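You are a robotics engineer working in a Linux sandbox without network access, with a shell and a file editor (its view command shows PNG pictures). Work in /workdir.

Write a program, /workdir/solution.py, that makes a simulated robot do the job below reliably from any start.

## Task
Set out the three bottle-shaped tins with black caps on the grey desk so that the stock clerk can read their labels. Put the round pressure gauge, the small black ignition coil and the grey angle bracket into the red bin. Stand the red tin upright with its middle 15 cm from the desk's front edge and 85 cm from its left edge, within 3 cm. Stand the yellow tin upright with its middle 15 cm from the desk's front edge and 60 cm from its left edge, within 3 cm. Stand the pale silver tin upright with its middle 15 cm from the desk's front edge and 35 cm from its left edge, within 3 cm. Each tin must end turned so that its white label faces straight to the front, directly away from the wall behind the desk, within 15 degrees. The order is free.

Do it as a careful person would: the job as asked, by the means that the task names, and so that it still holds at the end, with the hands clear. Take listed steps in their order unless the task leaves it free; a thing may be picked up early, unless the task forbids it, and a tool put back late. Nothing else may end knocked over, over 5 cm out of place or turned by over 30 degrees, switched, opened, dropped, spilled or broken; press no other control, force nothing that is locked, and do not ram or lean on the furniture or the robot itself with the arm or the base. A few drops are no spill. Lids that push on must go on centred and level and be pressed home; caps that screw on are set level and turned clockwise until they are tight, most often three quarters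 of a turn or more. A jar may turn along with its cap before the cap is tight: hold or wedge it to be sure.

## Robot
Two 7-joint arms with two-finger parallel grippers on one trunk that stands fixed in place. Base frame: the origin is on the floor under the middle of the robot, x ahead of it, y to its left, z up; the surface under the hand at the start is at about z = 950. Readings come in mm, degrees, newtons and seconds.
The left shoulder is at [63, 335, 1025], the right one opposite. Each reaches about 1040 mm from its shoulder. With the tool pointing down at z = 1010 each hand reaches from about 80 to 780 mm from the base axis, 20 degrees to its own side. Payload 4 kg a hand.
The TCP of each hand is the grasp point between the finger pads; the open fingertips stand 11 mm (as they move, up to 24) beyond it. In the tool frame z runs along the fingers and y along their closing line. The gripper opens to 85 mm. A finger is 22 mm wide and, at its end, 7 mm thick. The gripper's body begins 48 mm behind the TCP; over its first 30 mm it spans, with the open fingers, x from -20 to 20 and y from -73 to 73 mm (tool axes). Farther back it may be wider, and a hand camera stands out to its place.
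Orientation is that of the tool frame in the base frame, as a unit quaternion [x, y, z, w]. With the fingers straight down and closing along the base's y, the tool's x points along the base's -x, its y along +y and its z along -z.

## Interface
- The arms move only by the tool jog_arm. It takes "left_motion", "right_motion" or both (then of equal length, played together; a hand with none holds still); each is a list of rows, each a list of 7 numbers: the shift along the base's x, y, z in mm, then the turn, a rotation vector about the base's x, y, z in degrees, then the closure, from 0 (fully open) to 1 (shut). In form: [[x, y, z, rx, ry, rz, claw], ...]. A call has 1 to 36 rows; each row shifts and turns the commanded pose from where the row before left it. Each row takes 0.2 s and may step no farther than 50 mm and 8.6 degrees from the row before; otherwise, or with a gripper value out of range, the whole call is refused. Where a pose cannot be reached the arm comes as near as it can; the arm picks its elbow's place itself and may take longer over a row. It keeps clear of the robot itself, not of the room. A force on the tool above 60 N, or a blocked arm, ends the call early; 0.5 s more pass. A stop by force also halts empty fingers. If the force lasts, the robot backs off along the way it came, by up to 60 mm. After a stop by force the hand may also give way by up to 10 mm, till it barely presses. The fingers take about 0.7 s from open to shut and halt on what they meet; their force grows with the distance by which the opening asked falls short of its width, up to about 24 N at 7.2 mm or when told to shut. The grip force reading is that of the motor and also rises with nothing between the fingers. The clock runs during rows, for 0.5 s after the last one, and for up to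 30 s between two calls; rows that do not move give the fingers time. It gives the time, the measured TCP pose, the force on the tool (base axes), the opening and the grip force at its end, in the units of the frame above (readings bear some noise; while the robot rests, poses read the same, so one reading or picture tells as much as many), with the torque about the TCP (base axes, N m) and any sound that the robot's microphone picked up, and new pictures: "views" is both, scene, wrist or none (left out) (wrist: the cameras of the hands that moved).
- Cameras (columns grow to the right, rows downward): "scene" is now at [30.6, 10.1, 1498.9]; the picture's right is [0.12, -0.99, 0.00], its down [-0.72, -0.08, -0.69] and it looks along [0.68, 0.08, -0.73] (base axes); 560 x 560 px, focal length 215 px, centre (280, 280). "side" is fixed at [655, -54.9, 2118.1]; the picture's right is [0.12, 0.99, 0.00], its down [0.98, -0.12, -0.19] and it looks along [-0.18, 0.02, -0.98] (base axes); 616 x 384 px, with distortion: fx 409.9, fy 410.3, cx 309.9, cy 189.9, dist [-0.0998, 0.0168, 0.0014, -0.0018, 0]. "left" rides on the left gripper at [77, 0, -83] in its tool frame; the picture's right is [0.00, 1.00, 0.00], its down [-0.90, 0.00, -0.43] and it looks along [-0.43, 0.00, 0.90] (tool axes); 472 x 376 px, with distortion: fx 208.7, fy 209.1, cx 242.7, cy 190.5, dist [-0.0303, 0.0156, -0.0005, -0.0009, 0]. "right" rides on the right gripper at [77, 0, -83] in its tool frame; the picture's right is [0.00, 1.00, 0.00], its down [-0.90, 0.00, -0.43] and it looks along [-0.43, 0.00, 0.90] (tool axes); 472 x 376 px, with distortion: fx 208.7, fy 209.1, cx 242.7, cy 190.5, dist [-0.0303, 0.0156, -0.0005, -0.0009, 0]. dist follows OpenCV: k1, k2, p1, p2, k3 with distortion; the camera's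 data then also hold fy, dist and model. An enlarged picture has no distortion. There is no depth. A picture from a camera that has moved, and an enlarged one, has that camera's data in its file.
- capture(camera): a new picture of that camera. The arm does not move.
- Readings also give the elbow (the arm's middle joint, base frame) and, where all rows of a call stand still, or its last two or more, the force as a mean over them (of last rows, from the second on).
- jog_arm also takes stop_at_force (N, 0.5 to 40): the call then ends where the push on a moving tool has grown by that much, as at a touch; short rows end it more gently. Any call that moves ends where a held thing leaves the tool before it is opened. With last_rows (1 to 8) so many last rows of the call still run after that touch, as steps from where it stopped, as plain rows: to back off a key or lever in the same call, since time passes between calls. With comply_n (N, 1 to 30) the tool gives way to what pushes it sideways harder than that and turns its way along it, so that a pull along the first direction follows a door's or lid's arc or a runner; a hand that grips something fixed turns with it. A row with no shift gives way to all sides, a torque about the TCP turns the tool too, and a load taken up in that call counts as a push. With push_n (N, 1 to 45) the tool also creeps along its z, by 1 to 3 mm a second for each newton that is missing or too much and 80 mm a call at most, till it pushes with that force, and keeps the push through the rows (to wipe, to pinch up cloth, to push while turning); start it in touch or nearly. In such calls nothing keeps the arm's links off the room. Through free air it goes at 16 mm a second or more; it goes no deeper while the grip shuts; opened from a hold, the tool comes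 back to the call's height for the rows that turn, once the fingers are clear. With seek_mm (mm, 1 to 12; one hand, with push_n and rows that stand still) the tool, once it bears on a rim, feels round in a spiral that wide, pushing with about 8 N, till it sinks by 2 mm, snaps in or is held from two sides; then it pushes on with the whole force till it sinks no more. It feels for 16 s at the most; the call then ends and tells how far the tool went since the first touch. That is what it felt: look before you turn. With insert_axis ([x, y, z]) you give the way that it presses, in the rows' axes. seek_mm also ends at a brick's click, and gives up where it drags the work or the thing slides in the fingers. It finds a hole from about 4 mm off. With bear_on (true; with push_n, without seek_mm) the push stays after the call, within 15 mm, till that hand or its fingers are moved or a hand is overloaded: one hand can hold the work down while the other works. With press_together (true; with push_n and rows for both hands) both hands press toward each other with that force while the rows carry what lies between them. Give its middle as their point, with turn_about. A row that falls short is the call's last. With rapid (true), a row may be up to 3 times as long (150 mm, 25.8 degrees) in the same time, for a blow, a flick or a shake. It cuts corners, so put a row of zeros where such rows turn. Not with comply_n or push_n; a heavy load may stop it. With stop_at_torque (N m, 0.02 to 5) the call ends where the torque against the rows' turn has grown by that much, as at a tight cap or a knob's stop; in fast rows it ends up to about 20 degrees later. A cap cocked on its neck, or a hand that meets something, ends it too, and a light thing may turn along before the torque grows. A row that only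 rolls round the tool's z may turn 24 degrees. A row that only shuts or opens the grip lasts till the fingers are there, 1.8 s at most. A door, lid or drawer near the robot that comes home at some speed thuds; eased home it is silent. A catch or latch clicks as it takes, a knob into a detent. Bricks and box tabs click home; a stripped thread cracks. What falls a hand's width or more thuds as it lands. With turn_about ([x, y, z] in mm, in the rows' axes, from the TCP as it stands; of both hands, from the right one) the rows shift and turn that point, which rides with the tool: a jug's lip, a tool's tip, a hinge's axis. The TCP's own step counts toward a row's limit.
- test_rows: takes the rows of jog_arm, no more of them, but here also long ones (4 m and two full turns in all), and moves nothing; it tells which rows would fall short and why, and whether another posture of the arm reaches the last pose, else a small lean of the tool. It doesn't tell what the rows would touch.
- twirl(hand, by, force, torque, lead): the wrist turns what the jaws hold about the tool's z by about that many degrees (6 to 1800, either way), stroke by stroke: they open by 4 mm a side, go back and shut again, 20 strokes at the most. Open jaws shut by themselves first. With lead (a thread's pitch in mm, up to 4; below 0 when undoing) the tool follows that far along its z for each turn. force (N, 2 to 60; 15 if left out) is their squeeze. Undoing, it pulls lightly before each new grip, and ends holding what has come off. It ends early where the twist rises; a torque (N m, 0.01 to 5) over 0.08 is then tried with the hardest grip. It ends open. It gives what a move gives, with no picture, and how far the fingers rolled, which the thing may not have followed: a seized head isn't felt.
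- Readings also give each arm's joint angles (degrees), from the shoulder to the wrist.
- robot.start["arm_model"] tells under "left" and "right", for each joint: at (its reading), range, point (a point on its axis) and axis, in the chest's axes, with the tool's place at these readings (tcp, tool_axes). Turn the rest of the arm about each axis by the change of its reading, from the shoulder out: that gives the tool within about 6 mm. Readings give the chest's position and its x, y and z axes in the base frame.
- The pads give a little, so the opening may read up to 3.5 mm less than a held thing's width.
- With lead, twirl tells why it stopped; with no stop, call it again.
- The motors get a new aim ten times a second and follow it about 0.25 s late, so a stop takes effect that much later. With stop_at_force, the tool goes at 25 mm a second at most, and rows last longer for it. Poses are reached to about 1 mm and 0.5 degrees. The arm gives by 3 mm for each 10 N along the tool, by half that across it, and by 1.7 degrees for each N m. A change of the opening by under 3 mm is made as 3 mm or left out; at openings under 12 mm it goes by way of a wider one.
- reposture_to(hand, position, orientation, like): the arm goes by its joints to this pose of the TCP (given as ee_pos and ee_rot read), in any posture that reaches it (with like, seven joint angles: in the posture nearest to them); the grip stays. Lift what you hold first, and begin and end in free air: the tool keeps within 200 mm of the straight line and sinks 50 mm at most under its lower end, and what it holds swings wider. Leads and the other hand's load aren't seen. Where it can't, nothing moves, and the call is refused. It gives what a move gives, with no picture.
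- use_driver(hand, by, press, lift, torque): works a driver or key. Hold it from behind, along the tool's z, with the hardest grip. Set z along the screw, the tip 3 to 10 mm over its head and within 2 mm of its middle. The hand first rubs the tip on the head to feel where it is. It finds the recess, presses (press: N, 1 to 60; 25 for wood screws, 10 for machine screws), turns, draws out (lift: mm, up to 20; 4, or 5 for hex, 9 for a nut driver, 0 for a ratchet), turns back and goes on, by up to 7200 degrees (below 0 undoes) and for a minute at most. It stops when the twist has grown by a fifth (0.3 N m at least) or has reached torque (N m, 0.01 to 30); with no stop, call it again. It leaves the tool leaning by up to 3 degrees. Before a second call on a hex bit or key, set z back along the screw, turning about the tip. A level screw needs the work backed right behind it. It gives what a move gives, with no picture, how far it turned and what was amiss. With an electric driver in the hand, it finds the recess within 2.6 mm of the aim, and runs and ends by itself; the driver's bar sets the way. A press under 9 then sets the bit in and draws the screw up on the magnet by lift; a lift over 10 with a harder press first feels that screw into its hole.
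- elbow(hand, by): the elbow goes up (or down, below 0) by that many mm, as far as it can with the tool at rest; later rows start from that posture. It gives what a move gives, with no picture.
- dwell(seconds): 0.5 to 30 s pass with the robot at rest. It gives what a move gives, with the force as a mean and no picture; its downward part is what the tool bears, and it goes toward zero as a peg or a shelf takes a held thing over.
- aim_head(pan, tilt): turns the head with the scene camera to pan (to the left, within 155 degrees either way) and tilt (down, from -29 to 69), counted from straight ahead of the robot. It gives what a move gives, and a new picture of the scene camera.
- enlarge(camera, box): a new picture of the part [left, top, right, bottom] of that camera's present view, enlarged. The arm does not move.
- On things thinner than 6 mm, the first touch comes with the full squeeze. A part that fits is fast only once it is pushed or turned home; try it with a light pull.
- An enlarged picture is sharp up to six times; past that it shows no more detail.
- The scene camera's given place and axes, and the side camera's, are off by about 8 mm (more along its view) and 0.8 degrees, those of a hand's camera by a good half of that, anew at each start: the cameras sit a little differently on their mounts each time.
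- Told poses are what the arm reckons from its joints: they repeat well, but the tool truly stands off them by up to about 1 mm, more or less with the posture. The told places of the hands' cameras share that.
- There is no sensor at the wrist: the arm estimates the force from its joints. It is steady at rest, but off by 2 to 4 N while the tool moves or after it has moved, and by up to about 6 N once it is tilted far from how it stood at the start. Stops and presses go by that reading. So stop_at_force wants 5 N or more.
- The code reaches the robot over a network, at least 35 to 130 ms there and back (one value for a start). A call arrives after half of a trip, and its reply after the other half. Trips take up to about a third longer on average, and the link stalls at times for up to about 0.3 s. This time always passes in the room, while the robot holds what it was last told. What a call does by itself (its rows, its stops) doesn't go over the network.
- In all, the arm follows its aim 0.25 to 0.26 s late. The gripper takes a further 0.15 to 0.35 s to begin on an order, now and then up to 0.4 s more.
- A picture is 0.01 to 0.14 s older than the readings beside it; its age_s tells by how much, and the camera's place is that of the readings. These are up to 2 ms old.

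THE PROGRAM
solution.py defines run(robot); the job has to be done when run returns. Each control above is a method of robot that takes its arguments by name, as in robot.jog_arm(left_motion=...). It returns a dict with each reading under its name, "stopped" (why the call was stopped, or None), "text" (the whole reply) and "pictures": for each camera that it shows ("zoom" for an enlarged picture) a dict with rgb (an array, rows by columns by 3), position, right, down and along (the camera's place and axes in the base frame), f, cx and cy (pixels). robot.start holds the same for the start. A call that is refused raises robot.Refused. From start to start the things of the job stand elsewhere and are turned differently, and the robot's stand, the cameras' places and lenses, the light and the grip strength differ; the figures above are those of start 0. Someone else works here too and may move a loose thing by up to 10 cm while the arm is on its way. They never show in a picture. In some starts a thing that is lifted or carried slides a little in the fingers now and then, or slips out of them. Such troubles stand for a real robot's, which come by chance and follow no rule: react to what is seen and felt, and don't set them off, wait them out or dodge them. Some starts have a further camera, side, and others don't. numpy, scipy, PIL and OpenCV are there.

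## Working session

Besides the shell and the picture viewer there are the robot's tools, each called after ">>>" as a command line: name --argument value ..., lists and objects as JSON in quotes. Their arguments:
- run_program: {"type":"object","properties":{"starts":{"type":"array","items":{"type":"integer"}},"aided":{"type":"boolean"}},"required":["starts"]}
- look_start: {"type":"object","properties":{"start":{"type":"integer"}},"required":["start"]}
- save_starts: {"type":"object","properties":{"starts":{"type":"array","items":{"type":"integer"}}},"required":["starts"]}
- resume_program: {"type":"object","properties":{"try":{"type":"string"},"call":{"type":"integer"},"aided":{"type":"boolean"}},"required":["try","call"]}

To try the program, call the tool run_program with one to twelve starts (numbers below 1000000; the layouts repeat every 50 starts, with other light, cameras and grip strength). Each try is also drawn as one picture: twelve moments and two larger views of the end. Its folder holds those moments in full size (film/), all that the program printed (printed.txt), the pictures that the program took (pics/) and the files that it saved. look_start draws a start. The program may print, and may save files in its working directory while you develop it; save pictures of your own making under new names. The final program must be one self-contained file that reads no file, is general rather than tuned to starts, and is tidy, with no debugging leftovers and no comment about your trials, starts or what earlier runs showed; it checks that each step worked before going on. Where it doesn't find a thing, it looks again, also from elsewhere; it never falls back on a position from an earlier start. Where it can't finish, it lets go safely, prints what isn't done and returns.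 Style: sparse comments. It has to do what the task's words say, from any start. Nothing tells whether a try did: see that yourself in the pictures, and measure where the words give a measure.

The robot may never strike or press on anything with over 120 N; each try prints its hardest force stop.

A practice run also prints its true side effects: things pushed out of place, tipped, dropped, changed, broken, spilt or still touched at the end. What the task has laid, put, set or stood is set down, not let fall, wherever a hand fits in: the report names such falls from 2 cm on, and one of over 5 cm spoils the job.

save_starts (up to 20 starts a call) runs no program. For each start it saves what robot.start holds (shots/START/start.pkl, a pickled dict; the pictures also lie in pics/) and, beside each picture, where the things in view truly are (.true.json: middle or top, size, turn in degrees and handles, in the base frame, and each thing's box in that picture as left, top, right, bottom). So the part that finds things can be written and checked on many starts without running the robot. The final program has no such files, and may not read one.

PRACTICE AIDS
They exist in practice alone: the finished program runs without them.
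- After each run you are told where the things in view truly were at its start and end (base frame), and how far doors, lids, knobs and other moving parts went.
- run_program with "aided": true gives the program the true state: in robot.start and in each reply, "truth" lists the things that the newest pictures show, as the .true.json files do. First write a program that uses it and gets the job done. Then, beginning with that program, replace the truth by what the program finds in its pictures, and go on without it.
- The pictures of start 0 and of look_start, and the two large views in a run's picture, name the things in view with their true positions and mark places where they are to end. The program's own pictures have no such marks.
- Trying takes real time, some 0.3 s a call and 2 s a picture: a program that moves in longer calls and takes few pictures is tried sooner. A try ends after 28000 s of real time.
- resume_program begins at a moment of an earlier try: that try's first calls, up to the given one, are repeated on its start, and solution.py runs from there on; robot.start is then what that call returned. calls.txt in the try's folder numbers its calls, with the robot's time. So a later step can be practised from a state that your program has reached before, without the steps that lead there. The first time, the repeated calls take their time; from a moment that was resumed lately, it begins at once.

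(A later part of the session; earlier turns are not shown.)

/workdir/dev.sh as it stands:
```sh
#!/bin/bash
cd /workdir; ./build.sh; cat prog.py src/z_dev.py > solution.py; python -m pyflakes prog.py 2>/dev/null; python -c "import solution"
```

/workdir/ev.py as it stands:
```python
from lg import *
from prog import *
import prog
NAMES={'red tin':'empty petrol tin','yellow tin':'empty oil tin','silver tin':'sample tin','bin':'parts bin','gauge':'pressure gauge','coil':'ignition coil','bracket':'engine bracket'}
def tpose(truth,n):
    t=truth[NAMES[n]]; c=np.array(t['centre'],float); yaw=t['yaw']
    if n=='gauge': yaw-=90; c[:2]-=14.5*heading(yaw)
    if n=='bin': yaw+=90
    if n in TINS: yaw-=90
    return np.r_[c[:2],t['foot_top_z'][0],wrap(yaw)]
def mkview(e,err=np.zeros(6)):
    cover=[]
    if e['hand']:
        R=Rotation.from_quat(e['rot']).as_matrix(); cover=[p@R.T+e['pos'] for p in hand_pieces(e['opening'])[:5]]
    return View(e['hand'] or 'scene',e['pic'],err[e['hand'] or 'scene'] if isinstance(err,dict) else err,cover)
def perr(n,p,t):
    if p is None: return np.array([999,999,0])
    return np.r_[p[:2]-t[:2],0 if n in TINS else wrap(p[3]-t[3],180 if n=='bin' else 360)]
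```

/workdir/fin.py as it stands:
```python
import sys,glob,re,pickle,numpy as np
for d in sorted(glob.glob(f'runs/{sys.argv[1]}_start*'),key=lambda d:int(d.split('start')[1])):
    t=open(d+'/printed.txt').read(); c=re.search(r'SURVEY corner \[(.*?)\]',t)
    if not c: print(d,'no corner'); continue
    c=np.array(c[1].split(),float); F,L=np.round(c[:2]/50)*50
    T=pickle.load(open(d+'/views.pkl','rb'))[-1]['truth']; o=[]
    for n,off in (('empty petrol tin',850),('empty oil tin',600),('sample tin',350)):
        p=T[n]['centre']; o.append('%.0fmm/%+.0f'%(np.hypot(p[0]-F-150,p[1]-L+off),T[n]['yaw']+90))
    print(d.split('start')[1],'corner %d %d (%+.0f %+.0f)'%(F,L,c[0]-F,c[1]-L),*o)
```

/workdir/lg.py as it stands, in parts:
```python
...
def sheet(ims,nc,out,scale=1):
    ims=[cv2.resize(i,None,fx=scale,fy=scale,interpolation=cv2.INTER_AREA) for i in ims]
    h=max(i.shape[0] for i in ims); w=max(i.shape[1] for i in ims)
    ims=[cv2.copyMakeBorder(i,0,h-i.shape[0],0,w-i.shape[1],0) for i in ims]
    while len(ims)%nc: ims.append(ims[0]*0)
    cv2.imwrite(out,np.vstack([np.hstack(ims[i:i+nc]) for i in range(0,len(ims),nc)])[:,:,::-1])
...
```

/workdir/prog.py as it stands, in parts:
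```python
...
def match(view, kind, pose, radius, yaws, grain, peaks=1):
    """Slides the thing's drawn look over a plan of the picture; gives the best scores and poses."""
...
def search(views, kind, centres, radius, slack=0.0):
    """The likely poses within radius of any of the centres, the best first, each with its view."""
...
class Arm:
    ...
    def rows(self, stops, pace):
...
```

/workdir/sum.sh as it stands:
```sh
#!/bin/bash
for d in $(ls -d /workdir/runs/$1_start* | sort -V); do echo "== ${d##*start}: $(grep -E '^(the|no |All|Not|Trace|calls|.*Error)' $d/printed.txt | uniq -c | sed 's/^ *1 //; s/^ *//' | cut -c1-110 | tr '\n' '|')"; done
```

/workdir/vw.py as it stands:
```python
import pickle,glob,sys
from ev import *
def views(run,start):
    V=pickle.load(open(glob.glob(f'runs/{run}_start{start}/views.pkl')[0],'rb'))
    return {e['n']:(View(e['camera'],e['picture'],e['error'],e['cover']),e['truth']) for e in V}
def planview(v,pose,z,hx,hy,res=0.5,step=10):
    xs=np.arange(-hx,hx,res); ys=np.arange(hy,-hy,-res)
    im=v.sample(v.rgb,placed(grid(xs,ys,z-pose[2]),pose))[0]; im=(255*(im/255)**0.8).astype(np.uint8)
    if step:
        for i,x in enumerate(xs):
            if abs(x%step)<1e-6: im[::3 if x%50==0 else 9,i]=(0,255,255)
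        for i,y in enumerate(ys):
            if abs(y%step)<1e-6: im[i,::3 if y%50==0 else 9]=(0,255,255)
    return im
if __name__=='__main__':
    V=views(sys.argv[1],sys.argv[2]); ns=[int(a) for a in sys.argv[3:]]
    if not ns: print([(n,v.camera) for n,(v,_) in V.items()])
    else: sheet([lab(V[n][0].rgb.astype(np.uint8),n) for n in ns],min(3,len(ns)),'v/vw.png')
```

```bash
cd /workdir; cat > sl.py <<'E'
import re,glob,numpy as np
for f in sorted(glob.glob('runs/01[6-9]_start*/printed.txt')+glob.glob('runs/0[2-9]*_start*/printed.txt')):
    L=open(f).read().splitlines(); grip=None; hist=[]
    for i,l in enumerate(L):
        m=re.match(r'   #(\d+) t(\d+) (\w+) (\d+)rows( g)? \[(.*?)\] op ([\d.]+) j \[.*?\] ?(.*)',l)
        if m:
            hist.append((int(m[1]),int(m[2]),int(m[4]),bool(m[5]),np.array(m[6].split(),float),float(m[7]),m[8].strip()))
        m=re.match(r'the (gauge|coil|bracket) slipped',l)
        if m:
            k=max(j for j,h in enumerate(hist[:-1]) if h[2]==4 and not h[3] and hist[j-1][3] and h[4][2]<1000 and h[5]>3 and h[5]<hist[j-1][5]-5)
            g=hist[k]; ev=[h for h in hist[k+1:] if 'left the' in h[6] or h[5]<3][0]
            nth=[h for h in hist[k+1:]].index(ev) if False else [h[0] for h in hist[k+1:]].index(ev[0])
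            print(f[5:-12],m[1],'call',nth,'dt',ev[1]-g[1],'rise %.0f away %.0f'%(ev[4][2]-g[4][2],np.hypot(*(ev[4]-g[4])[:2])),'of',ev[2],ev[6][:7],'op',ev[5])
E
python sl.py; grep -B9 -A6 'coil slipped' runs/021_start114/printed.txt | tail -32 | cut -c1-150
```

```text
016_start58 coil call 0 dt 2 rise 38 away 110 of 21 row 7 ( op 31.9
017_start61 coil call 1 dt 11 rise 75 away 362 of 9 row 9 ( op 0.0
017_start66 gauge call 0 dt 2 rise 67 away 18 of 33 row 6 ( op 46.8
018_start61 gauge call 0 dt 2 rise 38 away 44 of 10 row 4 ( op 14.0
019_start101 bracket call 0 dt 2 rise 38 away 40 of 17 row 4 ( op 0.0
019_start74 gauge call 0 dt 3 rise 38 away 45 of 10 row 5 ( op 5.2
019_start74 gauge call 0 dt 3 rise 38 away 122 of 10 row 8 ( op 6.4
019_start74 coil call 0 dt 2 rise 37 away 91 of 7 row 7 ( op 35.6
020_start110 coil call 0 dt 2 rise 38 away 42 of 9 row 4 ( op 10.4
020_start110 coil call 0 dt 3 rise 38 away 139 of 9 row 9 ( op 34.8
021_start109 gauge call 0 dt 2 rise 38 away 25 of 4 row 4 ( op 25.3
021_start109 gauge call 1 dt 4 rise 75 away 80 of 11 row 5 ( op 0.0
021_start114 gauge call 0 dt 2 rise 37 away 1 of 3 row 3 ( op 53.7
021_start114 coil call 0 dt 2 rise 38 away 63 of 12 row 6 ( op 26.9
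021_start114 coil call 1 dt 6 rise 79 away 338 of 10 row 10  op 8.2
spot#132 coil right True [0.71, 0.62] [ 397.7 -359.6  950.     8. ] ERR [ 0.7 -0.6  0.   1. ]
   #133 t264 right 2rows [ 397.6 -359.6 1019.4] op 85.3 j [ -2   6   4 105  -1  68  14]   
   #134 t266 right 7rows g [ 397.4 -359.6  975. ] op 85.3 j [ -2   9   3 111   0  60  14]   
spot#135 coil right True [0.66, 0.59] [ 397.7 -359.6  950.     8.8] ERR [ 0.7 -0.6  0.   1.8]
   #136 t269 right 4rows [ 398.  -359.7  975.5] op 45.9 j [ -2   9   3 111   0  60  14]   
slot coil [ 720.6 -241.1  979.5  -97.4    0.5] crowd [1.7]
   #138 t271 right 12rows [ 456.9 -337.3 1013.5] op 26.9 j [ 2 13  4 98 -1 68 -6] row 6 (right hand): the held thing left the tool  
   #139 t273 right 4rows [ 457.  -337.3 1013.6] op 0.0 j [ 2 13  4 98 -1 68 -5]   
the coil slipped out of the fingers
   #140 t274 right 4rows [ 457.  -337.3 1013.6] op 13.9 j [ 2 13  4 98 -1 68 -5]   
   #141 t276 right 3rows [ 456.8 -337.2 1053.9] op 13.9 j [ 2 11  4 92 -1 75 -6]   
   #142 t277 right 5rows [ 456.3 -337.1 1199.4] op 13.9 j [  2  11   4  66  -1 102  -6]   
   #143 t280 right 4rows [ 456.4 -337.1 1199.4] op 85.3 j [  2  11   4  66  -1 102  -6]   
   #144 t281 right 3rows [ 427.5 -337.9 1200.1] op 85.3 j [  1   8   4  69  -1 103   2]   
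spot#145 coil right True [0.76, 0.64] [ 403.  -357.7  950.     6.5] ERR [ 1.  -0.7  0.   1.5]
--
   #150 t288 right 2rows [ 403.2 -356.8 1020.5] op 85.3 j [ -2   7   4 104  -1  69  12]   
   #151 t291 right 7rows g [ 403.2 -357.2  974.7] op 85.3 j [ -2  10   4 110  -1  60  12]   
spot#152 coil right True [0.67, 0.61] [ 402.9 -357.7  950.     6.3] ERR [ 0.9 -0.7  0.   1.3]
   #153 t294 right 4rows [ 403.1 -357.2  975.2] op 45.9 j [ -2  10   4 110  -1  60  12]   
slot coil [ 721.4 -241.   978.8  -97.4    0.5] crowd [1.5]
   #155 t297 right 12rows [ 571.7 -295.1 1012.8] op 45.9 j [ 10  26  10  78  -4  72 -43]   
SUNK#156 coil 2.25 fit0 0.44 max 0.51 true 4 z 986
   #157 t300 right 10rows [ 721.3 -242.1 1054. ] op 8.2 j [ 12  50  18  28 -15  96 -92] row 10 (right hand): the held thing left the tool  
   #158 t302 right 4rows [ 721.4 -242.1 1053.8] op 0.0 j [ 12  50  18  28 -15  96 -92]   
the coil slipped out of the fingers
   #159 t304 right 4rows [ 721.4 -242.2 1053.8] op 13.9 j [ 12  50  18  28 -15  96 -92]   
   #160 t305 right 3rows [ 721.4 -241.5 1093.6] op 13.9 j [ 12  46  18  29 -15  95 -92]   
   #161 t306 right 4rows [ 721.1 -241.7 1201. ] op 13.9 j [ 13  37  18  30 -14  91 -92]   
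   #162 t308 right 4rows [ 721.1 -241.8 1200.5] op 84.7 j [ 13  37  18  30 -14  91 -92]   
   #163 t312 right 15rows [ 692.3 -241.8 1200.6] op 84.7 j [ 9 37  5 29 -4 96  2]   
spot#164 coil right True [0.77, 0.6] [ 718.4 -251.7  950.   258.5] ERR [-0.6  0.3 -4.   1.5]
```

```bash
cd /workdir; cat > sl2.py <<'E'
import re,glob,numpy as np
n=0
for f in sorted(glob.glob('runs/01[6-9]_start*/printed.txt')+glob.glob('runs/0[2-9]*_start*/printed.txt')):
    L=open(f).read().splitlines(); n+=1
    for i,l in enumerate(L):
        if re.search(r'\(\w+ hand\): (?!TOUCH)',l) and not any('slipped' in x for x in L[i+1:i+3]):
            print(f[5:-12]); print('\n'.join(re.sub(r' j \[.*?\]','',x)[:140] for x in L[i-1:i+5]))
print(n)
E
python sl2.py; grep -h SUNK runs/019*/printed.txt runs/02*/printed.txt | awk '{n++; if($3>0)k++; if($3>8)print}END{print n,k}'
```

```text
59
SUNK#123 bracket 20.25 fit0 0.04 max 0.79 true 14 z 1025
SUNK#120 bracket 15.75 fit0 0.06 max 0.57 true 12 z 988
SUNK#155 bracket 11.25 fit0 -0.02 max 0.76 true 7 z 989
91 14
```

```bash
cd /workdir; ./dev.sh; rm -rf src_v13 src_v17; cp -r src src_v21; tail -c 300 solution.py | head -4
```

```text
(s,t)
Job.recover=_rec
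_run=run
def run(robot):
```

>>> run_program --starts '[116,117,118,119,120,121,122,123,124,125,126,127]' --aided true

```text
start 116: the program ran to its end; ended at 501 s after 257 calls; force stops 0; side effects: none; picture: runs/022_start116/film.png
truly, at the start (base frame, mm): pressure gauge middle [477.0, -202.0, 963.0], turned 70.0 degrees; parts bin middle [633.0, -380.0, 980.0], turned 0.0 degrees; ignition coil middle [436.0, -309.0, 966.0], turned 4.0 degrees; engine bracket middle [455.0, 137.0, 965.0], turned -167.0 degrees; empty petrol tin middle [603.0, -53.0, 1036.0], turned 101.0 degrees; grey desk top [700.0, -110.0, 950.0], turned -90.0 degrees; empty oil tin middle [571.0, 85.0, 1036.0], turned -173.0 degrees; sample tin middle [614.0, 216.0, 1036.0], turned 4.0 degrees; empty oil tin cap middle [571.0, 85.0, 1116.0], turned -173.0 degrees; sample tin cap middle [614.0, 216.0, 1116.0], turned 4.0 degrees; empty petrol tin cap middle [603.0, -53.0, 1116.0], turned 101.0 degrees; end cover middle [486.0, -533.0, 962.0], turned -114.0 degrees
truly, at the end (base frame, mm): pressure gauge middle [621.0, -383.0, 967.0], turned -62.0 degrees; parts bin middle [633.0, -380.0, 980.0], turned 0.0 degrees; ignition coil middle [633.0, -288.0, 970.0], turned 89.0 degrees; engine bracket middle [645.0, -467.0, 969.0], turned 150.0 degrees; empty petrol tin middle [498.0, -155.0, 1036.0], turned -93.0 degrees; grey desk top [700.0, -110.0, 950.0], turned -90.0 degrees; empty oil tin middle [500.0, 95.0, 1036.0], turned -93.0 degrees; sample tin middle [503.0, 344.0, 1036.0], turned -93.0 degrees; sample tin cap middle [503.0, 344.0, 1116.0], turned -93.0 degrees; end cover middle [486.0, -533.0, 962.0], turned -114.0 degrees; seal box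 middle [414.0, -695.0, 980.0], turned -71.0 degrees; empty petrol tin cap middle [498.0, -155.0, 1116.0], turned -93.0 degrees; empty oil tin cap middle [500.0, 95.0, 1116.0], turned -93.0 degrees; pliers middle [620.0, -727.0, 958.0], turned -91.0 degrees

start 117: the program ran to its end; ended at 447 s after 232 calls; force stops 0; side effects: none; picture: runs/022_start117/film.png
truly, at the start (base frame, mm): pressure gauge middle [434.0, -193.0, 963.0], turned -1.0 degrees; parts bin middle [604.0, -294.0, 980.0], turned 2.0 degrees; ignition coil middle [316.0, -215.0, 966.0], turned -165.0 degrees; engine bracket middle [287.0, 156.0, 965.0], turned 0.0 degrees; empty petrol tin middle [498.0, -22.0, 1036.0], turned -119.0 degrees; grey desk top [600.0, -110.0, 950.0], turned -90.0 degrees; empty oil tin middle [534.0, 154.0, 1036.0], turned -145.0 degrees; sample tin middle [510.0, 310.0, 1036.0], turned 61.0 degrees; empty oil tin cap middle [534.0, 154.0, 1116.0], turned -145.0 degrees; empty petrol tin cap middle [498.0, -22.0, 1116.0], turned -119.0 degrees; sample tin cap middle [510.0, 310.0, 1116.0], turned 61.0 degrees; end cover middle [422.0, -467.0, 962.0], turned -114.0 degrees; pump body middle [758.0, 231.0, 1035.0], turned -97.0 degrees; seal box middle [763.0, 8.0, 980.0], turned -104.0 degrees
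truly, at the end (base frame, mm): pressure gauge middle [619.0, -297.0, 967.0], turned 62.0 degrees; parts bin middle [604.0, -294.0, 980.0], turned 2.0 degrees; ignition coil middle [601.0, -204.0, 970.0], turned 92.0 degrees; engine bracket middle [607.0, -385.0, 969.0], turned -88.0 degrees; empty petrol tin middle [402.0, -156.0, 1036.0], turned -86.0 degrees; grey desk top [600.0, -110.0, 950.0], turned -90.0 degrees; empty oil tin middle [402.0, 95.0, 1036.0], turned -91.0 degrees; sample tin middle [402.0, 345.0, 1036.0], turned -93.0 degrees; sample tin cap middle [402.0, 345.0, 1116.0], turned -93.0 degrees; end cover middle [422.0, -467.0, 962.0], turned -114.0 degrees; seal box middle [351.0, -628.0, 980.0], turned -71.0 degrees; empty petrol tin cap middle [402.0, -156.0, 1116.0], turned -86.0 degrees; pliers middle [557.0, -661.0, 958.0], turned -91.0 degrees; empty oil tin cap middle [402.0, 95.0, 1116.0], turned -91.0 degrees; rucksack middle [703.0, 564.0, 1169.0], turned -80.0 degrees

start 118: the program ran to its end; ended at 460 s after 228 calls; force stops 0; side effects: none; picture: runs/022_start118/film.png
truly, at the start (base frame, mm): pressure gauge middle [346.0, -121.0, 963.0], turned -90.0 degrees; parts bin middle [570.0, -289.0, 980.0], turned 0.0 degrees; ignition coil middle [350.0, -306.0, 966.0], turned 163.0 degrees; engine bracket middle [326.0, 18.0, 965.0], turned -105.0 degrees; empty petrol tin middle [567.0, -36.0, 1036.0], turned 118.0 degrees; grey desk top [600.0, -110.0, 950.0], turned -90.0 degrees; empty oil tin middle [503.0, 132.0, 1036.0], turned 145.0 degrees; sample tin middle [514.0, 312.0, 1036.0], turned -133.0 degrees; empty oil tin cap middle [503.0, 132.0, 1116.0], turned 145.0 degrees; empty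 petrol tin cap middle [567.0, -36.0, 1116.0], turned 118.0 degrees; sample tin cap middle [514.0, 312.0, 1116.0], turned -133.0 degrees; end cover middle [422.0, -442.0, 962.0], turned -114.0 degrees; silencer middle [785.0, -139.0, 977.0], turned -83.0 degrees; seal box middle [771.0, -341.0, 980.0], turned -93.0 degrees; seal box middle [763.0, 32.0, 980.0], turned -104.0 degrees; pump body middle [758.0, 256.0, 1035.0], turned -97.0 degrees
truly, at the end (base frame, mm): pressure gauge middle [564.0, -281.0, 967.0], turned -120.0 degrees; parts bin middle [570.0, -289.0, 980.0], turned 0.0 degrees; ignition coil middle [572.0, -196.0, 970.0], turned 90.0 degrees; engine bracket middle [594.0, -377.0, 969.0], turned -179.0 degrees; empty petrol tin middle [398.0, -154.0, 1036.0], turned -87.0 degrees; grey desk top [600.0, -110.0, 950.0], turned -90.0 degrees; empty oil tin middle [400.0, 95.0, 1036.0], turned -93.0 degrees; sample tin middle [401.0, 344.0, 1036.0], turned -89.0 degrees; sample tin cap middle [401.0, 344.0, 1116.0], turned -89.0 degrees; seal box middle [351.0, -604.0, 980.0], turned -71.0 degrees; end cover middle [422.0, -442.0, 962.0], turned -114.0 degrees; empty petrol tin cap middle [398.0, -154.0, 1116.0], turned -87.0 degrees; pliers middle [557.0, -636.0, 958.0], turned -91.0 degrees; empty oil tin cap middle [400.0, 95.0, 1116.0], turned -93.0 degrees; rucksack middle [703.0, 589.0, 1169.0], turned -80.0 degrees

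start 119: the program ran to its end; ended at 412 s after 207 calls; force stops 0; side effects: none; picture: runs/022_start119/film.png
truly, at the start (base frame, mm): pressure gauge middle [402.0, -205.0, 963.0], turned -138.0 degrees; parts bin middle [581.0, -330.0, 980.0], turned 0.0 degrees; ignition coil middle [349.0, -323.0, 966.0], turned 106.0 degrees; engine bracket middle [364.0, 195.0, 965.0], turned 72.0 degrees; empty petrol tin middle [506.0, -77.0, 1036.0], turned 171.0 degrees; grey desk top [650.0, -60.0, 950.0], turned -90.0 degrees; empty oil tin middle [517.0, 146.0, 1036.0], turned 15.0 degrees; sample tin middle [521.0, 301.0, 1036.0], turned 3.0 degrees; empty oil tin cap middle [517.0, 146.0, 1116.0], turned 15.0 degrees; empty petrol tin cap middle [506.0, -77.0, 1116.0], turned 171.0 degrees; sample tin cap middle [521.0, 301.0, 1116.0], turned 3.0 degrees; end cover middle [433.0, -483.0, 962.0], turned -114.0 degrees; pump body middle [769.0, 215.0, 1035.0], turned -97.0 degrees
truly, at the end (base frame, mm): pressure gauge middle [590.0, -319.0, 967.0], turned 120.0 degrees; parts bin middle [581.0, -330.0, 980.0], turned 0.0 degrees; ignition coil middle [585.0, -238.0, 970.0], turned 90.0 degrees; engine bracket middle [571.0, -417.0, 969.0], turned 30.0 degrees; empty petrol tin middle [451.0, -104.0, 1036.0], turned -89.0 degrees; grey desk top [650.0, -60.0, 950.0], turned -90.0 degrees; empty oil tin middle [452.0, 147.0, 1036.0], turned -88.0 degrees; sample tin middle [453.0, 395.0, 1036.0], turned -93.0 degrees; sample tin cap middle [453.0, 395.0, 1116.0], turned -93.0 degrees; end cover middle [433.0, -483.0, 962.0], turned -114.0 degrees; seal box middle [362.0, -645.0, 980.0], turned -71.0 degrees; empty oil tin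 cap middle [452.0, 147.0, 1116.0], turned -88.0 degrees; pliers middle [568.0, -677.0, 958.0], turned -91.0 degrees; empty petrol tin cap middle [451.0, -104.0, 1116.0], turned -89.0 degrees; rucksack middle [714.0, 548.0, 1169.0], turned -80.0 degrees

start 120: the program ran to its end; ended at 502 s after 259 calls; force stops 0; side effects: none; picture: runs/022_start120/film.png
truly, at the start (base frame, mm): pressure gauge middle [479.0, -94.0, 963.0], turned -45.0 degrees; parts bin middle [698.0, -284.0, 980.0], turned 3.0 degrees; ignition coil middle [469.0, -304.0, 966.0], turned 148.0 degrees; engine bracket middle [487.0, 24.0, 965.0], turned 81.0 degrees; empty petrol tin middle [613.0, -39.0, 1036.0], turned -25.0 degrees; grey desk top [700.0, -110.0, 950.0], turned -90.0 degrees; empty oil tin middle [603.0, 109.0, 1036.0], turned -151.0 degrees; sample tin middle [660.0, 292.0, 1036.0], turned -159.0 degrees; empty oil tin cap middle [603.0, 109.0, 1116.0], turned -151.0 degrees; empty petrol tin cap middle [613.0, -39.0, 1116.0], turned -25.0 degrees; end cover middle [522.0, -488.0, 962.0], turned -114.0 degrees; sample tin cap middle [660.0, 292.0, 1116.0], turned -159.0 degrees; seal box middle [451.0, -650.0, 980.0], turned -71.0 degrees
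truly, at the end (base frame, mm): pressure gauge middle [693.0, -283.0, 967.0], turned -74.0 degrees; parts bin middle [698.0, -284.0, 980.0], turned 3.0 degrees; ignition coil middle [696.0, -207.0, 970.0], turned 124.0 degrees; engine bracket middle [695.0, -384.0, 969.0], turned 4.0 degrees; empty petrol tin middle [499.0, -155.0, 1036.0], turned -93.0 degrees; grey desk top [700.0, -110.0, 950.0], turned -90.0 degrees; empty oil tin middle [498.0, 93.0, 1036.0], turned -90.0 degrees; sample tin middle [502.0, 343.0, 1036.0], turned -94.0 degrees; sample tin cap middle [502.0, 343.0, 1116.0], turned -94.0 degrees; seal box middle [451.0, -650.0, 980.0], turned -71.0 degrees; end cover middle [522.0, -488.0, 962.0], turned -114.0 degrees; empty petrol tin cap middle [499.0, -155.0, 1116.0], turned -93.0 degrees; empty oil tin cap middle [498.0, 93.0, 1116.0], turned -90.0 degrees; pliers middle [657.0, -682.0, 958.0], turned -91.0 degrees

start 121: the program ran to its end; ended at 490 s after 241 calls; force stops 0; side effects: none; picture: runs/022_start121/film.png
truly, at the start (base frame, mm): pressure gauge middle [387.0, -113.0, 963.0], turned -51.0 degrees; parts bin middle [583.0, -330.0, 980.0], turned 0.0 degrees; ignition coil middle [341.0, -340.0, 966.0], turned -25.0 degrees; engine bracket middle [417.0, 21.0, 965.0], turned -147.0 degrees; empty petrol tin middle [556.0, -17.0, 1036.0], turned 54.0 degrees; grey desk top [650.0, -60.0, 950.0], turned -90.0 degrees; empty oil tin middle [531.0, 147.0, 1036.0], turned 1.0 degrees; sample tin middle [523.0, 294.0, 1036.0], turned 71.0 degrees; empty oil tin cap middle [531.0, 147.0, 1116.0], turned 1.0 degrees; empty petrol tin cap middle [556.0, -17.0, 1116.0], turned 54.0 degrees; sample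 tin cap middle [523.0, 294.0, 1116.0], turned 71.0 degrees; end cover middle [435.0, -483.0, 962.0], turned -114.0 degrees; pump body middle [771.0, 215.0, 1035.0], turned -97.0 degrees
truly, at the end (base frame, mm): pressure gauge middle [596.0, -326.0, 967.0], turned 60.0 degrees; parts bin middle [583.0, -330.0, 980.0], turned 0.0 degrees; ignition coil middle [585.0, -237.0, 970.0], turned -89.0 degrees; engine bracket middle [598.0, -413.0, 969.0], turned 150.0 degrees; empty petrol tin middle [450.0, -107.0, 1036.0], turned -88.0 degrees; grey desk top [650.0, -60.0, 950.0], turned -90.0 degrees; empty oil tin middle [453.0, 145.0, 1036.0], turned -95.0 degrees; sample tin middle [453.0, 393.0, 1036.0], turned -93.0 degrees; sample tin cap middle [453.0, 393.0, 1116.0], turned -93.0 degrees; end cover middle [435.0, -483.0, 962.0], turned -114.0 degrees; seal box middle [364.0, -645.0, 980.0], turned -71.0 degrees; empty oil tin cap middle [453.0, 145.0, 1116.0], turned -95.0 degrees; pliers middle [570.0, -677.0, 958.0], turned -91.0 degrees; empty petrol tin cap middle [450.0, -107.0, 1116.0], turned -88.0 degrees; rucksack middle [716.0, 548.0, 1169.0], turned -80.0 degrees

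start 122: the program ran to its end; ended at 492 s after 257 calls; force stops 0; side effects: none; picture: runs/022_start122/film.png
truly, at the start (base frame, mm): pressure gauge middle [347.0, -252.0, 963.0], turned -112.0 degrees; parts bin middle [620.0, -343.0, 980.0], turned 0.0 degrees; ignition coil middle [474.0, -300.0, 966.0], turned -7.0 degrees; engine bracket middle [344.0, 27.0, 965.0], turned 29.0 degrees; empty petrol tin middle [587.0, -89.0, 1036.0], turned 140.0 degrees; grey desk top [650.0, -110.0, 950.0], turned -90.0 degrees; empty oil tin middle [582.0, 140.0, 1036.0], turned -133.0 degrees; sample tin middle [564.0, 298.0, 1036.0], turned 86.0 degrees; empty oil tin cap middle [582.0, 140.0, 1116.0], turned -133.0 degrees; sample tin cap middle [564.0, 298.0, 1116.0], turned 86.0 degrees; empty petrol tin cap middle [587.0, -89.0, 1116.0], turned 140.0 degrees; end cover middle [472.0, -496.0, 962.0], turned -114.0 degrees
truly, at the end (base frame, mm): pressure gauge middle [629.0, -336.0, 967.0], turned 120.0 degrees; parts bin middle [620.0, -343.0, 980.0], turned 0.0 degrees; ignition coil middle [622.0, -248.0, 970.0], turned -90.0 degrees; engine bracket middle [597.0, -428.0, 969.0], turned -1.0 degrees; empty petrol tin middle [447.0, -152.0, 1036.0], turned -93.0 degrees; grey desk top [650.0, -110.0, 950.0], turned -90.0 degrees; empty oil tin middle [450.0, 97.0, 1036.0], turned -90.0 degrees; sample tin middle [452.0, 348.0, 1036.0], turned -88.0 degrees; sample tin cap middle [452.0, 348.0, 1116.0], turned -88.0 degrees; end cover middle [472.0, -496.0, 962.0], turned -114.0 degrees; seal box middle [401.0, -657.0, 980.0], turned -71.0 degrees; empty petrol tin cap middle [447.0, -152.0, 1116.0], turned -93.0 degrees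; empty oil tin cap middle [450.0, 97.0, 1116.0], turned -90.0 degrees; pliers middle [607.0, -690.0, 958.0], turned -91.0 degrees; rucksack middle [753.0, 535.0, 1169.0], turned -80.0 degrees

start 123: the program ran to its end; ended at 442 s after 224 calls; force stops 0; side effects: none; picture: runs/022_start123/film.png
truly, at the start (base frame, mm): pressure gauge middle [435.0, -311.0, 963.0], turned -128.0 degrees; parts bin middle [620.0, -334.0, 980.0], turned 0.0 degrees; ignition coil middle [392.0, -107.0, 966.0], turned -162.0 degrees; engine bracket middle [346.0, 211.0, 965.0], turned 137.0 degrees; empty petrol tin middle [593.0, -90.0, 1036.0], turned -148.0 degrees; grey desk top [650.0, -110.0, 950.0], turned -90.0 degrees; empty oil tin middle [548.0, 89.0, 1036.0], turned 156.0 degrees; sample tin middle [602.0, 294.0, 1036.0], turned -145.0 degrees; empty oil tin cap middle [548.0, 89.0, 1116.0], turned 156.0 degrees; empty petrol tin cap middle [593.0, -90.0, 1116.0], turned -148.0 degrees; sample tin cap middle [602.0, 294.0, 1116.0], turned -145.0 degrees; end cover middle [472.0, -487.0, 962.0], turned -114.0 degrees
truly, at the end (base frame, mm): pressure gauge middle [626.0, -321.0, 967.0], turned 122.0 degrees; parts bin middle [620.0, -334.0, 980.0], turned 0.0 degrees; ignition coil middle [620.0, -241.0, 970.0], turned 90.0 degrees; engine bracket middle [599.0, -421.0, 969.0], turned 0.0 degrees; empty petrol tin middle [448.0, -154.0, 1036.0], turned -89.0 degrees; grey desk top [650.0, -110.0, 950.0], turned -90.0 degrees; empty oil tin middle [450.0, 98.0, 1036.0], turned -93.0 degrees; sample tin middle [451.0, 346.0, 1036.0], turned -89.0 degrees; sample tin cap middle [451.0, 346.0, 1116.0], turned -89.0 degrees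; end cover middle [472.0, -487.0, 962.0], turned -114.0 degrees; seal box middle [401.0, -648.0, 980.0], turned -71.0 degrees; empty petrol tin cap middle [448.0, -154.0, 1116.0], turned -89.0 degrees; empty oil tin cap middle [450.0, 98.0, 1116.0], turned -93.0 degrees; pliers middle [607.0, -681.0, 958.0], turned -91.0 degrees; rucksack middle [753.0, 544.0, 1169.0], turned -80.0 degrees

start 124: the program ran to its end; ended at 900 s after 508 calls; force stops 0; side effects: spare tin tipped; picture: runs/022_start124/film.png
truly, at the start (base frame, mm): pressure gauge middle [317.0, -76.0, 963.0], turned -146.0 degrees; parts bin middle [570.0, -338.0, 980.0], turned 0.0 degrees; ignition coil middle [342.0, -344.0, 966.0], turned -52.0 degrees; engine bracket middle [367.0, 104.0, 965.0], turned 71.0 degrees; empty petrol tin middle [553.0, -110.0, 1036.0], turned -121.0 degrees; grey desk top [600.0, -110.0, 950.0], turned -90.0 degrees; empty oil tin middle [520.0, 42.0, 1036.0], turned -147.0 degrees; sample tin middle [566.0, 189.0, 1036.0], turned -16.0 degrees; empty oil tin cap middle [520.0, 42.0, 1116.0], turned -147.0 degrees; empty petrol tin cap middle [553.0, -110.0, 1116.0], turned -121.0 degrees; sample tin cap middle [566.0, 189.0, 1116.0], turned -16.0 degrees; end cover middle [422.0, -491.0, 962.0], turned -114.0 degrees; pump body middle [758.0, 207.0, 1035.0], turned -97.0 degrees; seal box middle [763.0, -17.0, 980.0], turned -104.0 degrees; silencer middle [785.0, -188.0, 977.0], turned -83.0 degrees
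truly, at the end (base frame, mm): pressure gauge middle [556.0, -335.0, 967.0], turned -120.0 degrees; parts bin middle [570.0, -338.0, 980.0], turned 0.0 degrees; ignition coil middle [572.0, -250.0, 970.0], turned -90.0 degrees; engine bracket middle [549.0, -429.0, 969.0], turned 0.0 degrees; empty petrol tin middle [493.0, -122.0, 1014.0], turned -158.0 degrees; grey desk top [600.0, -110.0, 950.0], turned -90.0 degrees; empty oil tin middle [403.0, 100.0, 1036.0], turned -90.0 degrees; sample tin middle [404.0, 348.0, 1036.0], turned -93.0 degrees; sample tin cap middle [404.0, 348.0, 1116.0], turned -93.0 degrees; end cover middle [422.0, -491.0, 962.0], turned -114.0 degrees; seal box middle [351.0, -653.0, 980.0], turned -71.0 degrees; empty petrol tin cap middle [507.0, -199.0, 1031.0], turned -158.0 degrees; empty oil tin cap middle [403.0, 100.0, 1116.0], turned -90.0 degrees; pliers middle [557.0, -685.0, 958.0], turned -91.0 degrees; rucksack middle [703.0, 540.0, 1169.0], turned -80.0 degrees

start 125: the program ran to its end; ended at 462 s after 239 calls; force stops 0; side effects: none; picture: runs/022_start125/film.png
truly, at the start (base frame, mm): pressure gauge middle [396.0, -124.0, 963.0], turned -168.0 degrees; parts bin middle [737.0, -330.0, 980.0], turned 0.0 degrees; ignition coil middle [465.0, -349.0, 966.0], turned -29.0 degrees; engine bracket middle [535.0, 4.0, 965.0], turned -10.0 degrees; empty petrol tin middle [718.0, -21.0, 1036.0], turned 26.0 degrees; grey desk top [700.0, -60.0, 950.0], turned -90.0 degrees; empty oil tin middle [714.0, 154.0, 1036.0], turned 112.0 degrees; sample tin middle [697.0, 310.0, 1036.0], turned -150.0 degrees; empty oil tin cap middle [714.0, 154.0, 1116.0], turned 112.0 degrees; empty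 petrol tin cap middle [718.0, -21.0, 1116.0], turned 26.0 degrees; end cover middle [589.0, -483.0, 962.0], turned -114.0 degrees; sample tin cap middle [697.0, 310.0, 1116.0], turned -150.0 degrees
truly, at the end (base frame, mm): pressure gauge middle [724.0, -321.0, 967.0], turned -122.0 degrees; parts bin middle [737.0, -330.0, 980.0], turned 0.0 degrees; ignition coil middle [741.0, -238.0, 970.0], turned -90.0 degrees; engine bracket middle [732.0, -415.0, 969.0], turned 0.0 degrees; empty petrol tin middle [501.0, -103.0, 1036.0], turned -93.0 degrees; grey desk top [700.0, -60.0, 950.0], turned -90.0 degrees; empty oil tin middle [503.0, 146.0, 1036.0], turned -93.0 degrees; sample tin middle [502.0, 396.0, 1036.0], turned -90.0 degrees; sample tin cap middle [502.0, 396.0, 1116.0], turned -90.0 degrees; seal box middle [517.0, -645.0, 980.0], turned -71.0 degrees; end cover middle [589.0, -483.0, 962.0], turned -114.0 degrees; empty oil tin cap middle [503.0, 146.0, 1116.0], turned -93.0 degrees; empty petrol tin cap middle [501.0, -103.0, 1116.0], turned -93.0 degrees

start 126: the program ran to its end; ended at 473 s after 254 calls; force stops 0; side effects: none; picture: runs/022_start126/film.png
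truly, at the start (base frame, mm): pressure gauge middle [394.0, -167.0, 963.0], turned -77.0 degrees; parts bin middle [620.0, -350.0, 980.0], turned 0.0 degrees; ignition coil middle [467.0, -349.0, 966.0], turned 132.0 degrees; engine bracket middle [381.0, -30.0, 965.0], turned 140.0 degrees; empty petrol tin middle [645.0, -80.0, 1036.0], turned 53.0 degrees; grey desk top [650.0, -110.0, 950.0], turned -90.0 degrees; empty oil tin middle [590.0, 91.0, 1036.0], turned -109.0 degrees; sample tin middle [610.0, 255.0, 1036.0], turned 19.0 degrees; empty oil tin cap middle [590.0, 91.0, 1116.0], turned -109.0 degrees; sample tin cap middle [610.0, 255.0, 1116.0], turned 19.0 degrees; empty petrol tin cap middle [645.0, -80.0, 1116.0], turned 53.0 degrees; end cover middle [472.0, -503.0, 962.0], turned -114.0 degrees
truly, at the end (base frame, mm): pressure gauge middle [613.0, -342.0, 967.0], turned -123.0 degrees; parts bin middle [620.0, -350.0, 980.0], turned 0.0 degrees; ignition coil middle [621.0, -255.0, 970.0], turned 89.0 degrees; engine bracket middle [597.0, -435.0, 969.0], turned 0.0 degrees; empty petrol tin middle [448.0, -154.0, 1036.0], turned -90.0 degrees; grey desk top [650.0, -110.0, 950.0], turned -90.0 degrees; empty oil tin middle [449.0, 95.0, 1036.0], turned -89.0 degrees; sample tin middle [454.0, 344.0, 1036.0], turned -94.0 degrees; sample tin cap middle [454.0, 344.0, 1116.0], turned -94.0 degrees; end cover middle [472.0, -503.0, 962.0], turned -114.0 degrees; seal box middle [401.0, -665.0, 980.0], turned -71.0 degrees; empty petrol tin cap middle [448.0, -154.0, 1116.0], turned -90.0 degrees; empty oil tin cap middle [449.0, 95.0, 1116.0], turned -89.0 degrees; pliers middle [607.0, -697.0, 958.0], turned -91.0 degrees; rucksack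 middle [753.0, 528.0, 1169.0], turned -80.0 degrees

start 127: the program ran to its end; ended at 451 s after 240 calls; force stops 0; side effects: none; picture: runs/022_start127/film.png
truly, at the start (base frame, mm): pressure gauge middle [433.0, -179.0, 963.0], turned -119.0 degrees; parts bin middle [620.0, -348.0, 980.0], turned 0.0 degrees; ignition coil middle [455.0, -387.0, 966.0], turned 179.0 degrees; engine bracket middle [349.0, 16.0, 965.0], turned 104.0 degrees; empty petrol tin middle [603.0, -122.0, 1036.0], turned -115.0 degrees; grey desk top [650.0, -110.0, 950.0], turned -90.0 degrees; empty oil tin middle [616.0, 48.0, 1036.0], turned 124.0 degrees; sample tin middle [630.0, 285.0, 1036.0], turned 8.0 degrees; empty oil tin cap middle [616.0, 48.0, 1116.0], turned 124.0 degrees; empty petrol tin cap middle [603.0, -122.0, 1116.0], turned -115.0 degrees; sample tin cap middle [630.0, 285.0, 1116.0], turned 8.0 degrees; end cover middle [472.0, -501.0, 962.0], turned -114.0 degrees
truly, at the end (base frame, mm): pressure gauge middle [615.0, -344.0, 967.0], turned -117.0 degrees; parts bin middle [620.0, -348.0, 980.0], turned 0.0 degrees; ignition coil middle [621.0, -259.0, 970.0], turned 90.0 degrees; engine bracket middle [599.0, -436.0, 969.0], turned 0.0 degrees; empty petrol tin middle [452.0, -157.0, 1036.0], turned -91.0 degrees; grey desk top [650.0, -110.0, 950.0], turned -90.0 degrees; empty oil tin middle [451.0, 95.0, 1036.0], turned -93.0 degrees; sample tin middle [451.0, 346.0, 1036.0], turned -94.0 degrees; sample tin cap middle [451.0, 346.0, 1116.0], turned -94.0 degrees; end cover middle [472.0, -501.0, 962.0], turned -114.0 degrees; seal box middle [401.0, -663.0, 980.0], turned -71.0 degrees; empty petrol tin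 cap middle [452.0, -157.0, 1116.0], turned -91.0 degrees; empty oil tin cap middle [451.0, 95.0, 1116.0], turned -93.0 degrees; pliers middle [607.0, -695.0, 958.0], turned -91.0 degrees; rucksack middle [753.0, 530.0, 1169.0], turned -80.0 degrees
```

```bash
cd /workdir; ./sum.sh 022 | cut -c1-400; python fin.py 022; grep -h 'BINMOVED.*True' runs/022*/printed.txt
```

```text
== 116: All done.|calls 257 time 500.5 cpu 93|
== 117: the bracket slipped out of the fingers|All done.|calls 232 time 446.8 cpu 91|
== 118: All done.|calls 228 time 459.1 cpu 92|
== 119: the bracket lies elsewhere now|All done.|calls 207 time 411.9 cpu 91|
== 120: the coil lies elsewhere now|All done.|calls 259 time 501.6 cpu 97|
== 121: All done.|calls 241 time 489.7 cpu 93|
== 122: 2 the red tin slipped out of the fingers|All done.|calls 257 time 491.1 cpu 91|
== 123: the red tin slipped out of the fingers|the fingers met something over the silver tin|All done.|calls 224 time 441.9 cpu 92|
== 124: the red tin slipped out of the fingers|8 the red tin is not in sight|the silver tin slipped out of the fingers|3 the red tin is not in sight|Not done: red tin|calls 508 time 899.4 cpu 132|
== 125: All done.|calls 239 time 461.8 cpu 90|
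== 126: the coil lies elsewhere now|the bracket slipped out of the fingers|the red tin slipped out of the fingers|All done.|calls 254 time 473.1 cpu 98|
== 127: All done.|calls 240 time 450.9 cpu 89|
116 corner 350 700 (+3 -5) 5mm/-3 5mm/-3 7mm/-3
117 corner 250 700 (+2 -5) 6mm/+4 5mm/-1 5mm/-3
118 corner 250 700 (+1 -4) 4mm/+3 5mm/-3 6mm/+1
119 corner 300 750 (+5 -5) 4mm/+1 4mm/+2 6mm/-3
120 corner 350 700 (+3 -6) 5mm/-3 7mm/+0 7mm/-4
121 corner 300 750 (+4 -6) 7mm/+2 6mm/-5 8mm/-3
122 corner 300 700 (+4 -2) 4mm/-3 3mm/+0 3mm/+2
123 corner 300 700 (+2 -2) 4mm/+1 2mm/-3 4mm/+1
124 corner 250 700 (+5 -1) 97mm/-68 3mm/+0 4mm/-3
125 corner 350 750 (+6 -1) 3mm/-3 5mm/-3 4mm/+0
126 corner 300 700 (+5 -4) 4mm/+0 5mm/+1 7mm/-4
127 corner 300 700 (+3 -5) 7mm/-1 5mm/-3 4mm/-4
```

```bash
cd /workdir; for s in 124; do grep -B14 -A10 -m1 'red tin slipped' runs/022_start$s/printed.txt | sed 's/ j \[[^]]*\]//' | cut -c1-150; done; echo; grep -B8 -A8 'met something' runs/022_start123/printed.txt | sed 's/ j \[[^]]*\]//' | cut -c1-150; echo; grep -h -B2 'tin slipped' runs/01[6-9]*/printed.txt runs/02*/printed.txt | sed 's/ j \[[^]]*\]//' | grep 'left the' | cut -c1-80
```

```text
spot#133 coil right True [0.76, 0.59] [ 572.  -252.6  954.   272. ] ERR [-0.  -2.6  0.   2. ]
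spot#133 bracket right True [0.86, 0.7] [ 548.1 -431.4  954.     0. ] ERR [-0.9 -2.4  0.   0. ]
   #134 t293 right 7rows [ 329.5 -469.8 1200.2] op 84.7   
spot#135 red tin scene True [0.75] [ 553.9 -113.2  950.     0. ] ERR [ 0.9 -3.2  0.   0. ]
INSPECT red tin 148.41959862118858 turn 31.4 true [ 553. -110.  950.  149.]
   #136 t296 right 12rows [ 554.5 -112.7 1200.2] op 84.7   
spot#137 red tin right True [0.85] [ 553.9 -112.2  950.     0. ] ERR [ 0.9 -2.2  0.   0. ]
   #138 t297 right 2rows [ 553.3 -112.6 1172.1] op 84.7   
   #139 t299 right 7rows g [ 554.6 -112.5 1128.8] op 84.7   
spot#140 red tin right True [0.82] [ 553.9 -112.2  950.     0. ] ERR [ 0.9 -2.2  0.   0. ]
   #141 t302 right 4rows [ 554.4 -112.1 1129.1] op 44.9   
route [ 384.8 -131.7 1157.9   17.3    0. ] [ 401.9 -151.2 1157.9   17.3    0. ]
   #142 t304 right 11rows [ 471.7 -122.2 1157.9] op 0.0 row 6 (right hand): the held thing left the tool  
   #143 t305 right 4rows [ 471.9 -122.1 1157.9] op 0.0   
the red tin slipped out of the fingers
   #144 t307 right 4rows [ 471.9 -122.1 1157.9] op 85.2   
   #145 t308 right 3rows [ 471.5 -122.  1198.2] op 85.2   
   #146 t309 right 2rows [ 471.6 -121.9 1199.8] op 85.2   
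   #147 t310 right 2rows [ 442.  -122.7 1199.7] op 85.2   
spot#148 red tin right False [0.28, 0.28]
   #149 t314 right 13rows [ 441.9 -121.9 1200.1] op 85.2   
   #150 repose right [ 441.7 -122.2 1200.2] [ 34  18  10  56  -3 106  94] 
spot#151 red tin right False [0.5, 0.43]
   #152 t322 right 22rows [ 330.4 -469.5 1200. ] op 85.2   
   #153 repose right [ 329.8 -469.5 1200.2] [-13  -1  15  79   0 102   1] 

INSPECT yellow tin -183.5803994448801 turn 3.3 true [450.  98. 950. 177.]
spot#195 silver tin scene True [0.93, 0.93] [601.5 293.5 950.    0. ] ERR [-0.5 -0.5  0.   0. ]
INSPECT silver tin -236.27048480265194 turn 56.0 true [602. 294. 950. 125.]
route [ 501.   233.5 1200.   -50.     0. ] [ 601.5  293.5 1200.   -50.     4. ]
   #196 t401 left 17rows [ 601.5  292.7 1199.2] op 85.3   
spot#197 silver tin left True [0.91] [600.5 293.5 950.    0. ] ERR [-1.5 -0.5  0.   0. ]
   #198 t402 left 2rows [ 600.8  294.1 1172.5] op 85.3   
   #199 t404 left 7rows g [ 600.4  293.2 1137.7] op 85.3 row 7 (left hand): TOUCH  
the fingers met something over the silver tin
   #200 t406 left 3rows [ 600.8  292.9 1177. ] op 85.3   
   #201 t407 left 2rows [ 600.1  292.9 1201.3] op 85.3   
route [ 500.1  232.9 1201.3  -50.2    0. ] [ 330.  470. 1200.    0.    0.]
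   #202 t411 left 17rows [ 330.   470.6 1199.6] op 85.3   
spot#203 silver tin scene True [0.93, 0.93] [601.5 293.5 950.    0. ] ERR [-0.5 -0.5  0.   0. ]
INSPECT silver tin -236.27048746052904 turn 56.0 true [602. 294. 950. 125.]
route [ 501.   233.5 1200.   -50.     0. ] [ 601.5  293.5 1200.   -50.     4. ]
   #204 t415 left 17rows [ 601.3  293.6 1198.8] op 85.3   

   #187 t394 left 12rows [ 571.8   86.8 1157.6] op 17.2 row 5 (left hand): the h
   #130 t287 right 12rows [ 401.1 -203.3 1157.8] op 0.0 row 12 (right hand): the
   #191 t410 right 9rows [ 567.6  -87.5 1158.3] op 26.0 row 4 (right hand): the 
   #293 t579 left 19rows [ 571.8  217.6 1158.3] op 0.0 row 4 (left hand): the he
   #188 t384 left 13rows [ 591.3  286.9 1157.5] op 0.0 row 5 (left hand): the he
   #231 t454 left 20rows [ 468.7  337.1 1157.4] op 28.7 row 8 (left hand): the h
   #207 t399 right 4rows [ 402.3 -154.8 1157.6] op 33.7 row 4 (right hand): the 
   #223 t420 left 11rows [ 526.9   56.4 1156.5] op 15.3 row 5 (left hand): the h
   #267 t494 left 12rows [ 404.1   95.7 1158.5] op 24.8 row 5 (left hand): the h
   #213 t418 left 22rows [ 399.8  349.3 1158.2] op 13.1 row 5 (left hand): the h
   #228 t439 left 22rows [ 399.2  348.5 1157.4] op 22.7 row 5 (left hand): the h
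   #139 t299 right 9rows [ 548.7 -107.4 1157. ] op 30.0 row 4 (right hand): the 
   #168 t345 right 25rows [ 448.2 -152.8 1158.3] op 27.6 row 4 (right hand): the
   #142 t311 right 9rows [ 446.9 -152.7 1158.1] op 25.2 row 9 (right hand): the 
   #142 t304 right 11rows [ 471.7 -122.2 1157.9] op 0.0 row 6 (right hand): the 
   #397 t719 left 23rows [ 523.   199.7 1158.5] op 0.0 row 5 (left hand): the he
   #167 t333 right 11rows [ 488.4 -140.8 1157.3] op 24.8 row 9 (right hand): the
```

```bash
cd /workdir; python - <<'E'
from vw import *
V=views('022','124'); ns=[137,148,151]+[n for n,(v,_) in V.items() if n>151 and v.camera=='scene'][1:3]
sheet([lab(cv2.resize(V[n][0].rgb.astype(np.uint8),(472,472 if V[n][0].camera=='scene' else 376)),n) for n in ns],3,'v/vw.png')
for n in (148,151): print(V[n][1]['empty petrol tin'])
E
```

```text
{'name': 'empty petrol tin', 'centre': [493.0, -122.0, 1014.0], 'size': [96.0, 96.0, 172.0], 'yaw': -158.0, 'tilt': 78, 'foot_top_z': [930.0, 1099.0]}
{'name': 'empty petrol tin', 'centre': [493.0, -122.0, 1014.0], 'size': [96.0, 96.0, 172.0], 'yaw': -158.0, 'tilt': 78, 'foot_top_z': [930.0, 1099.0]}
```

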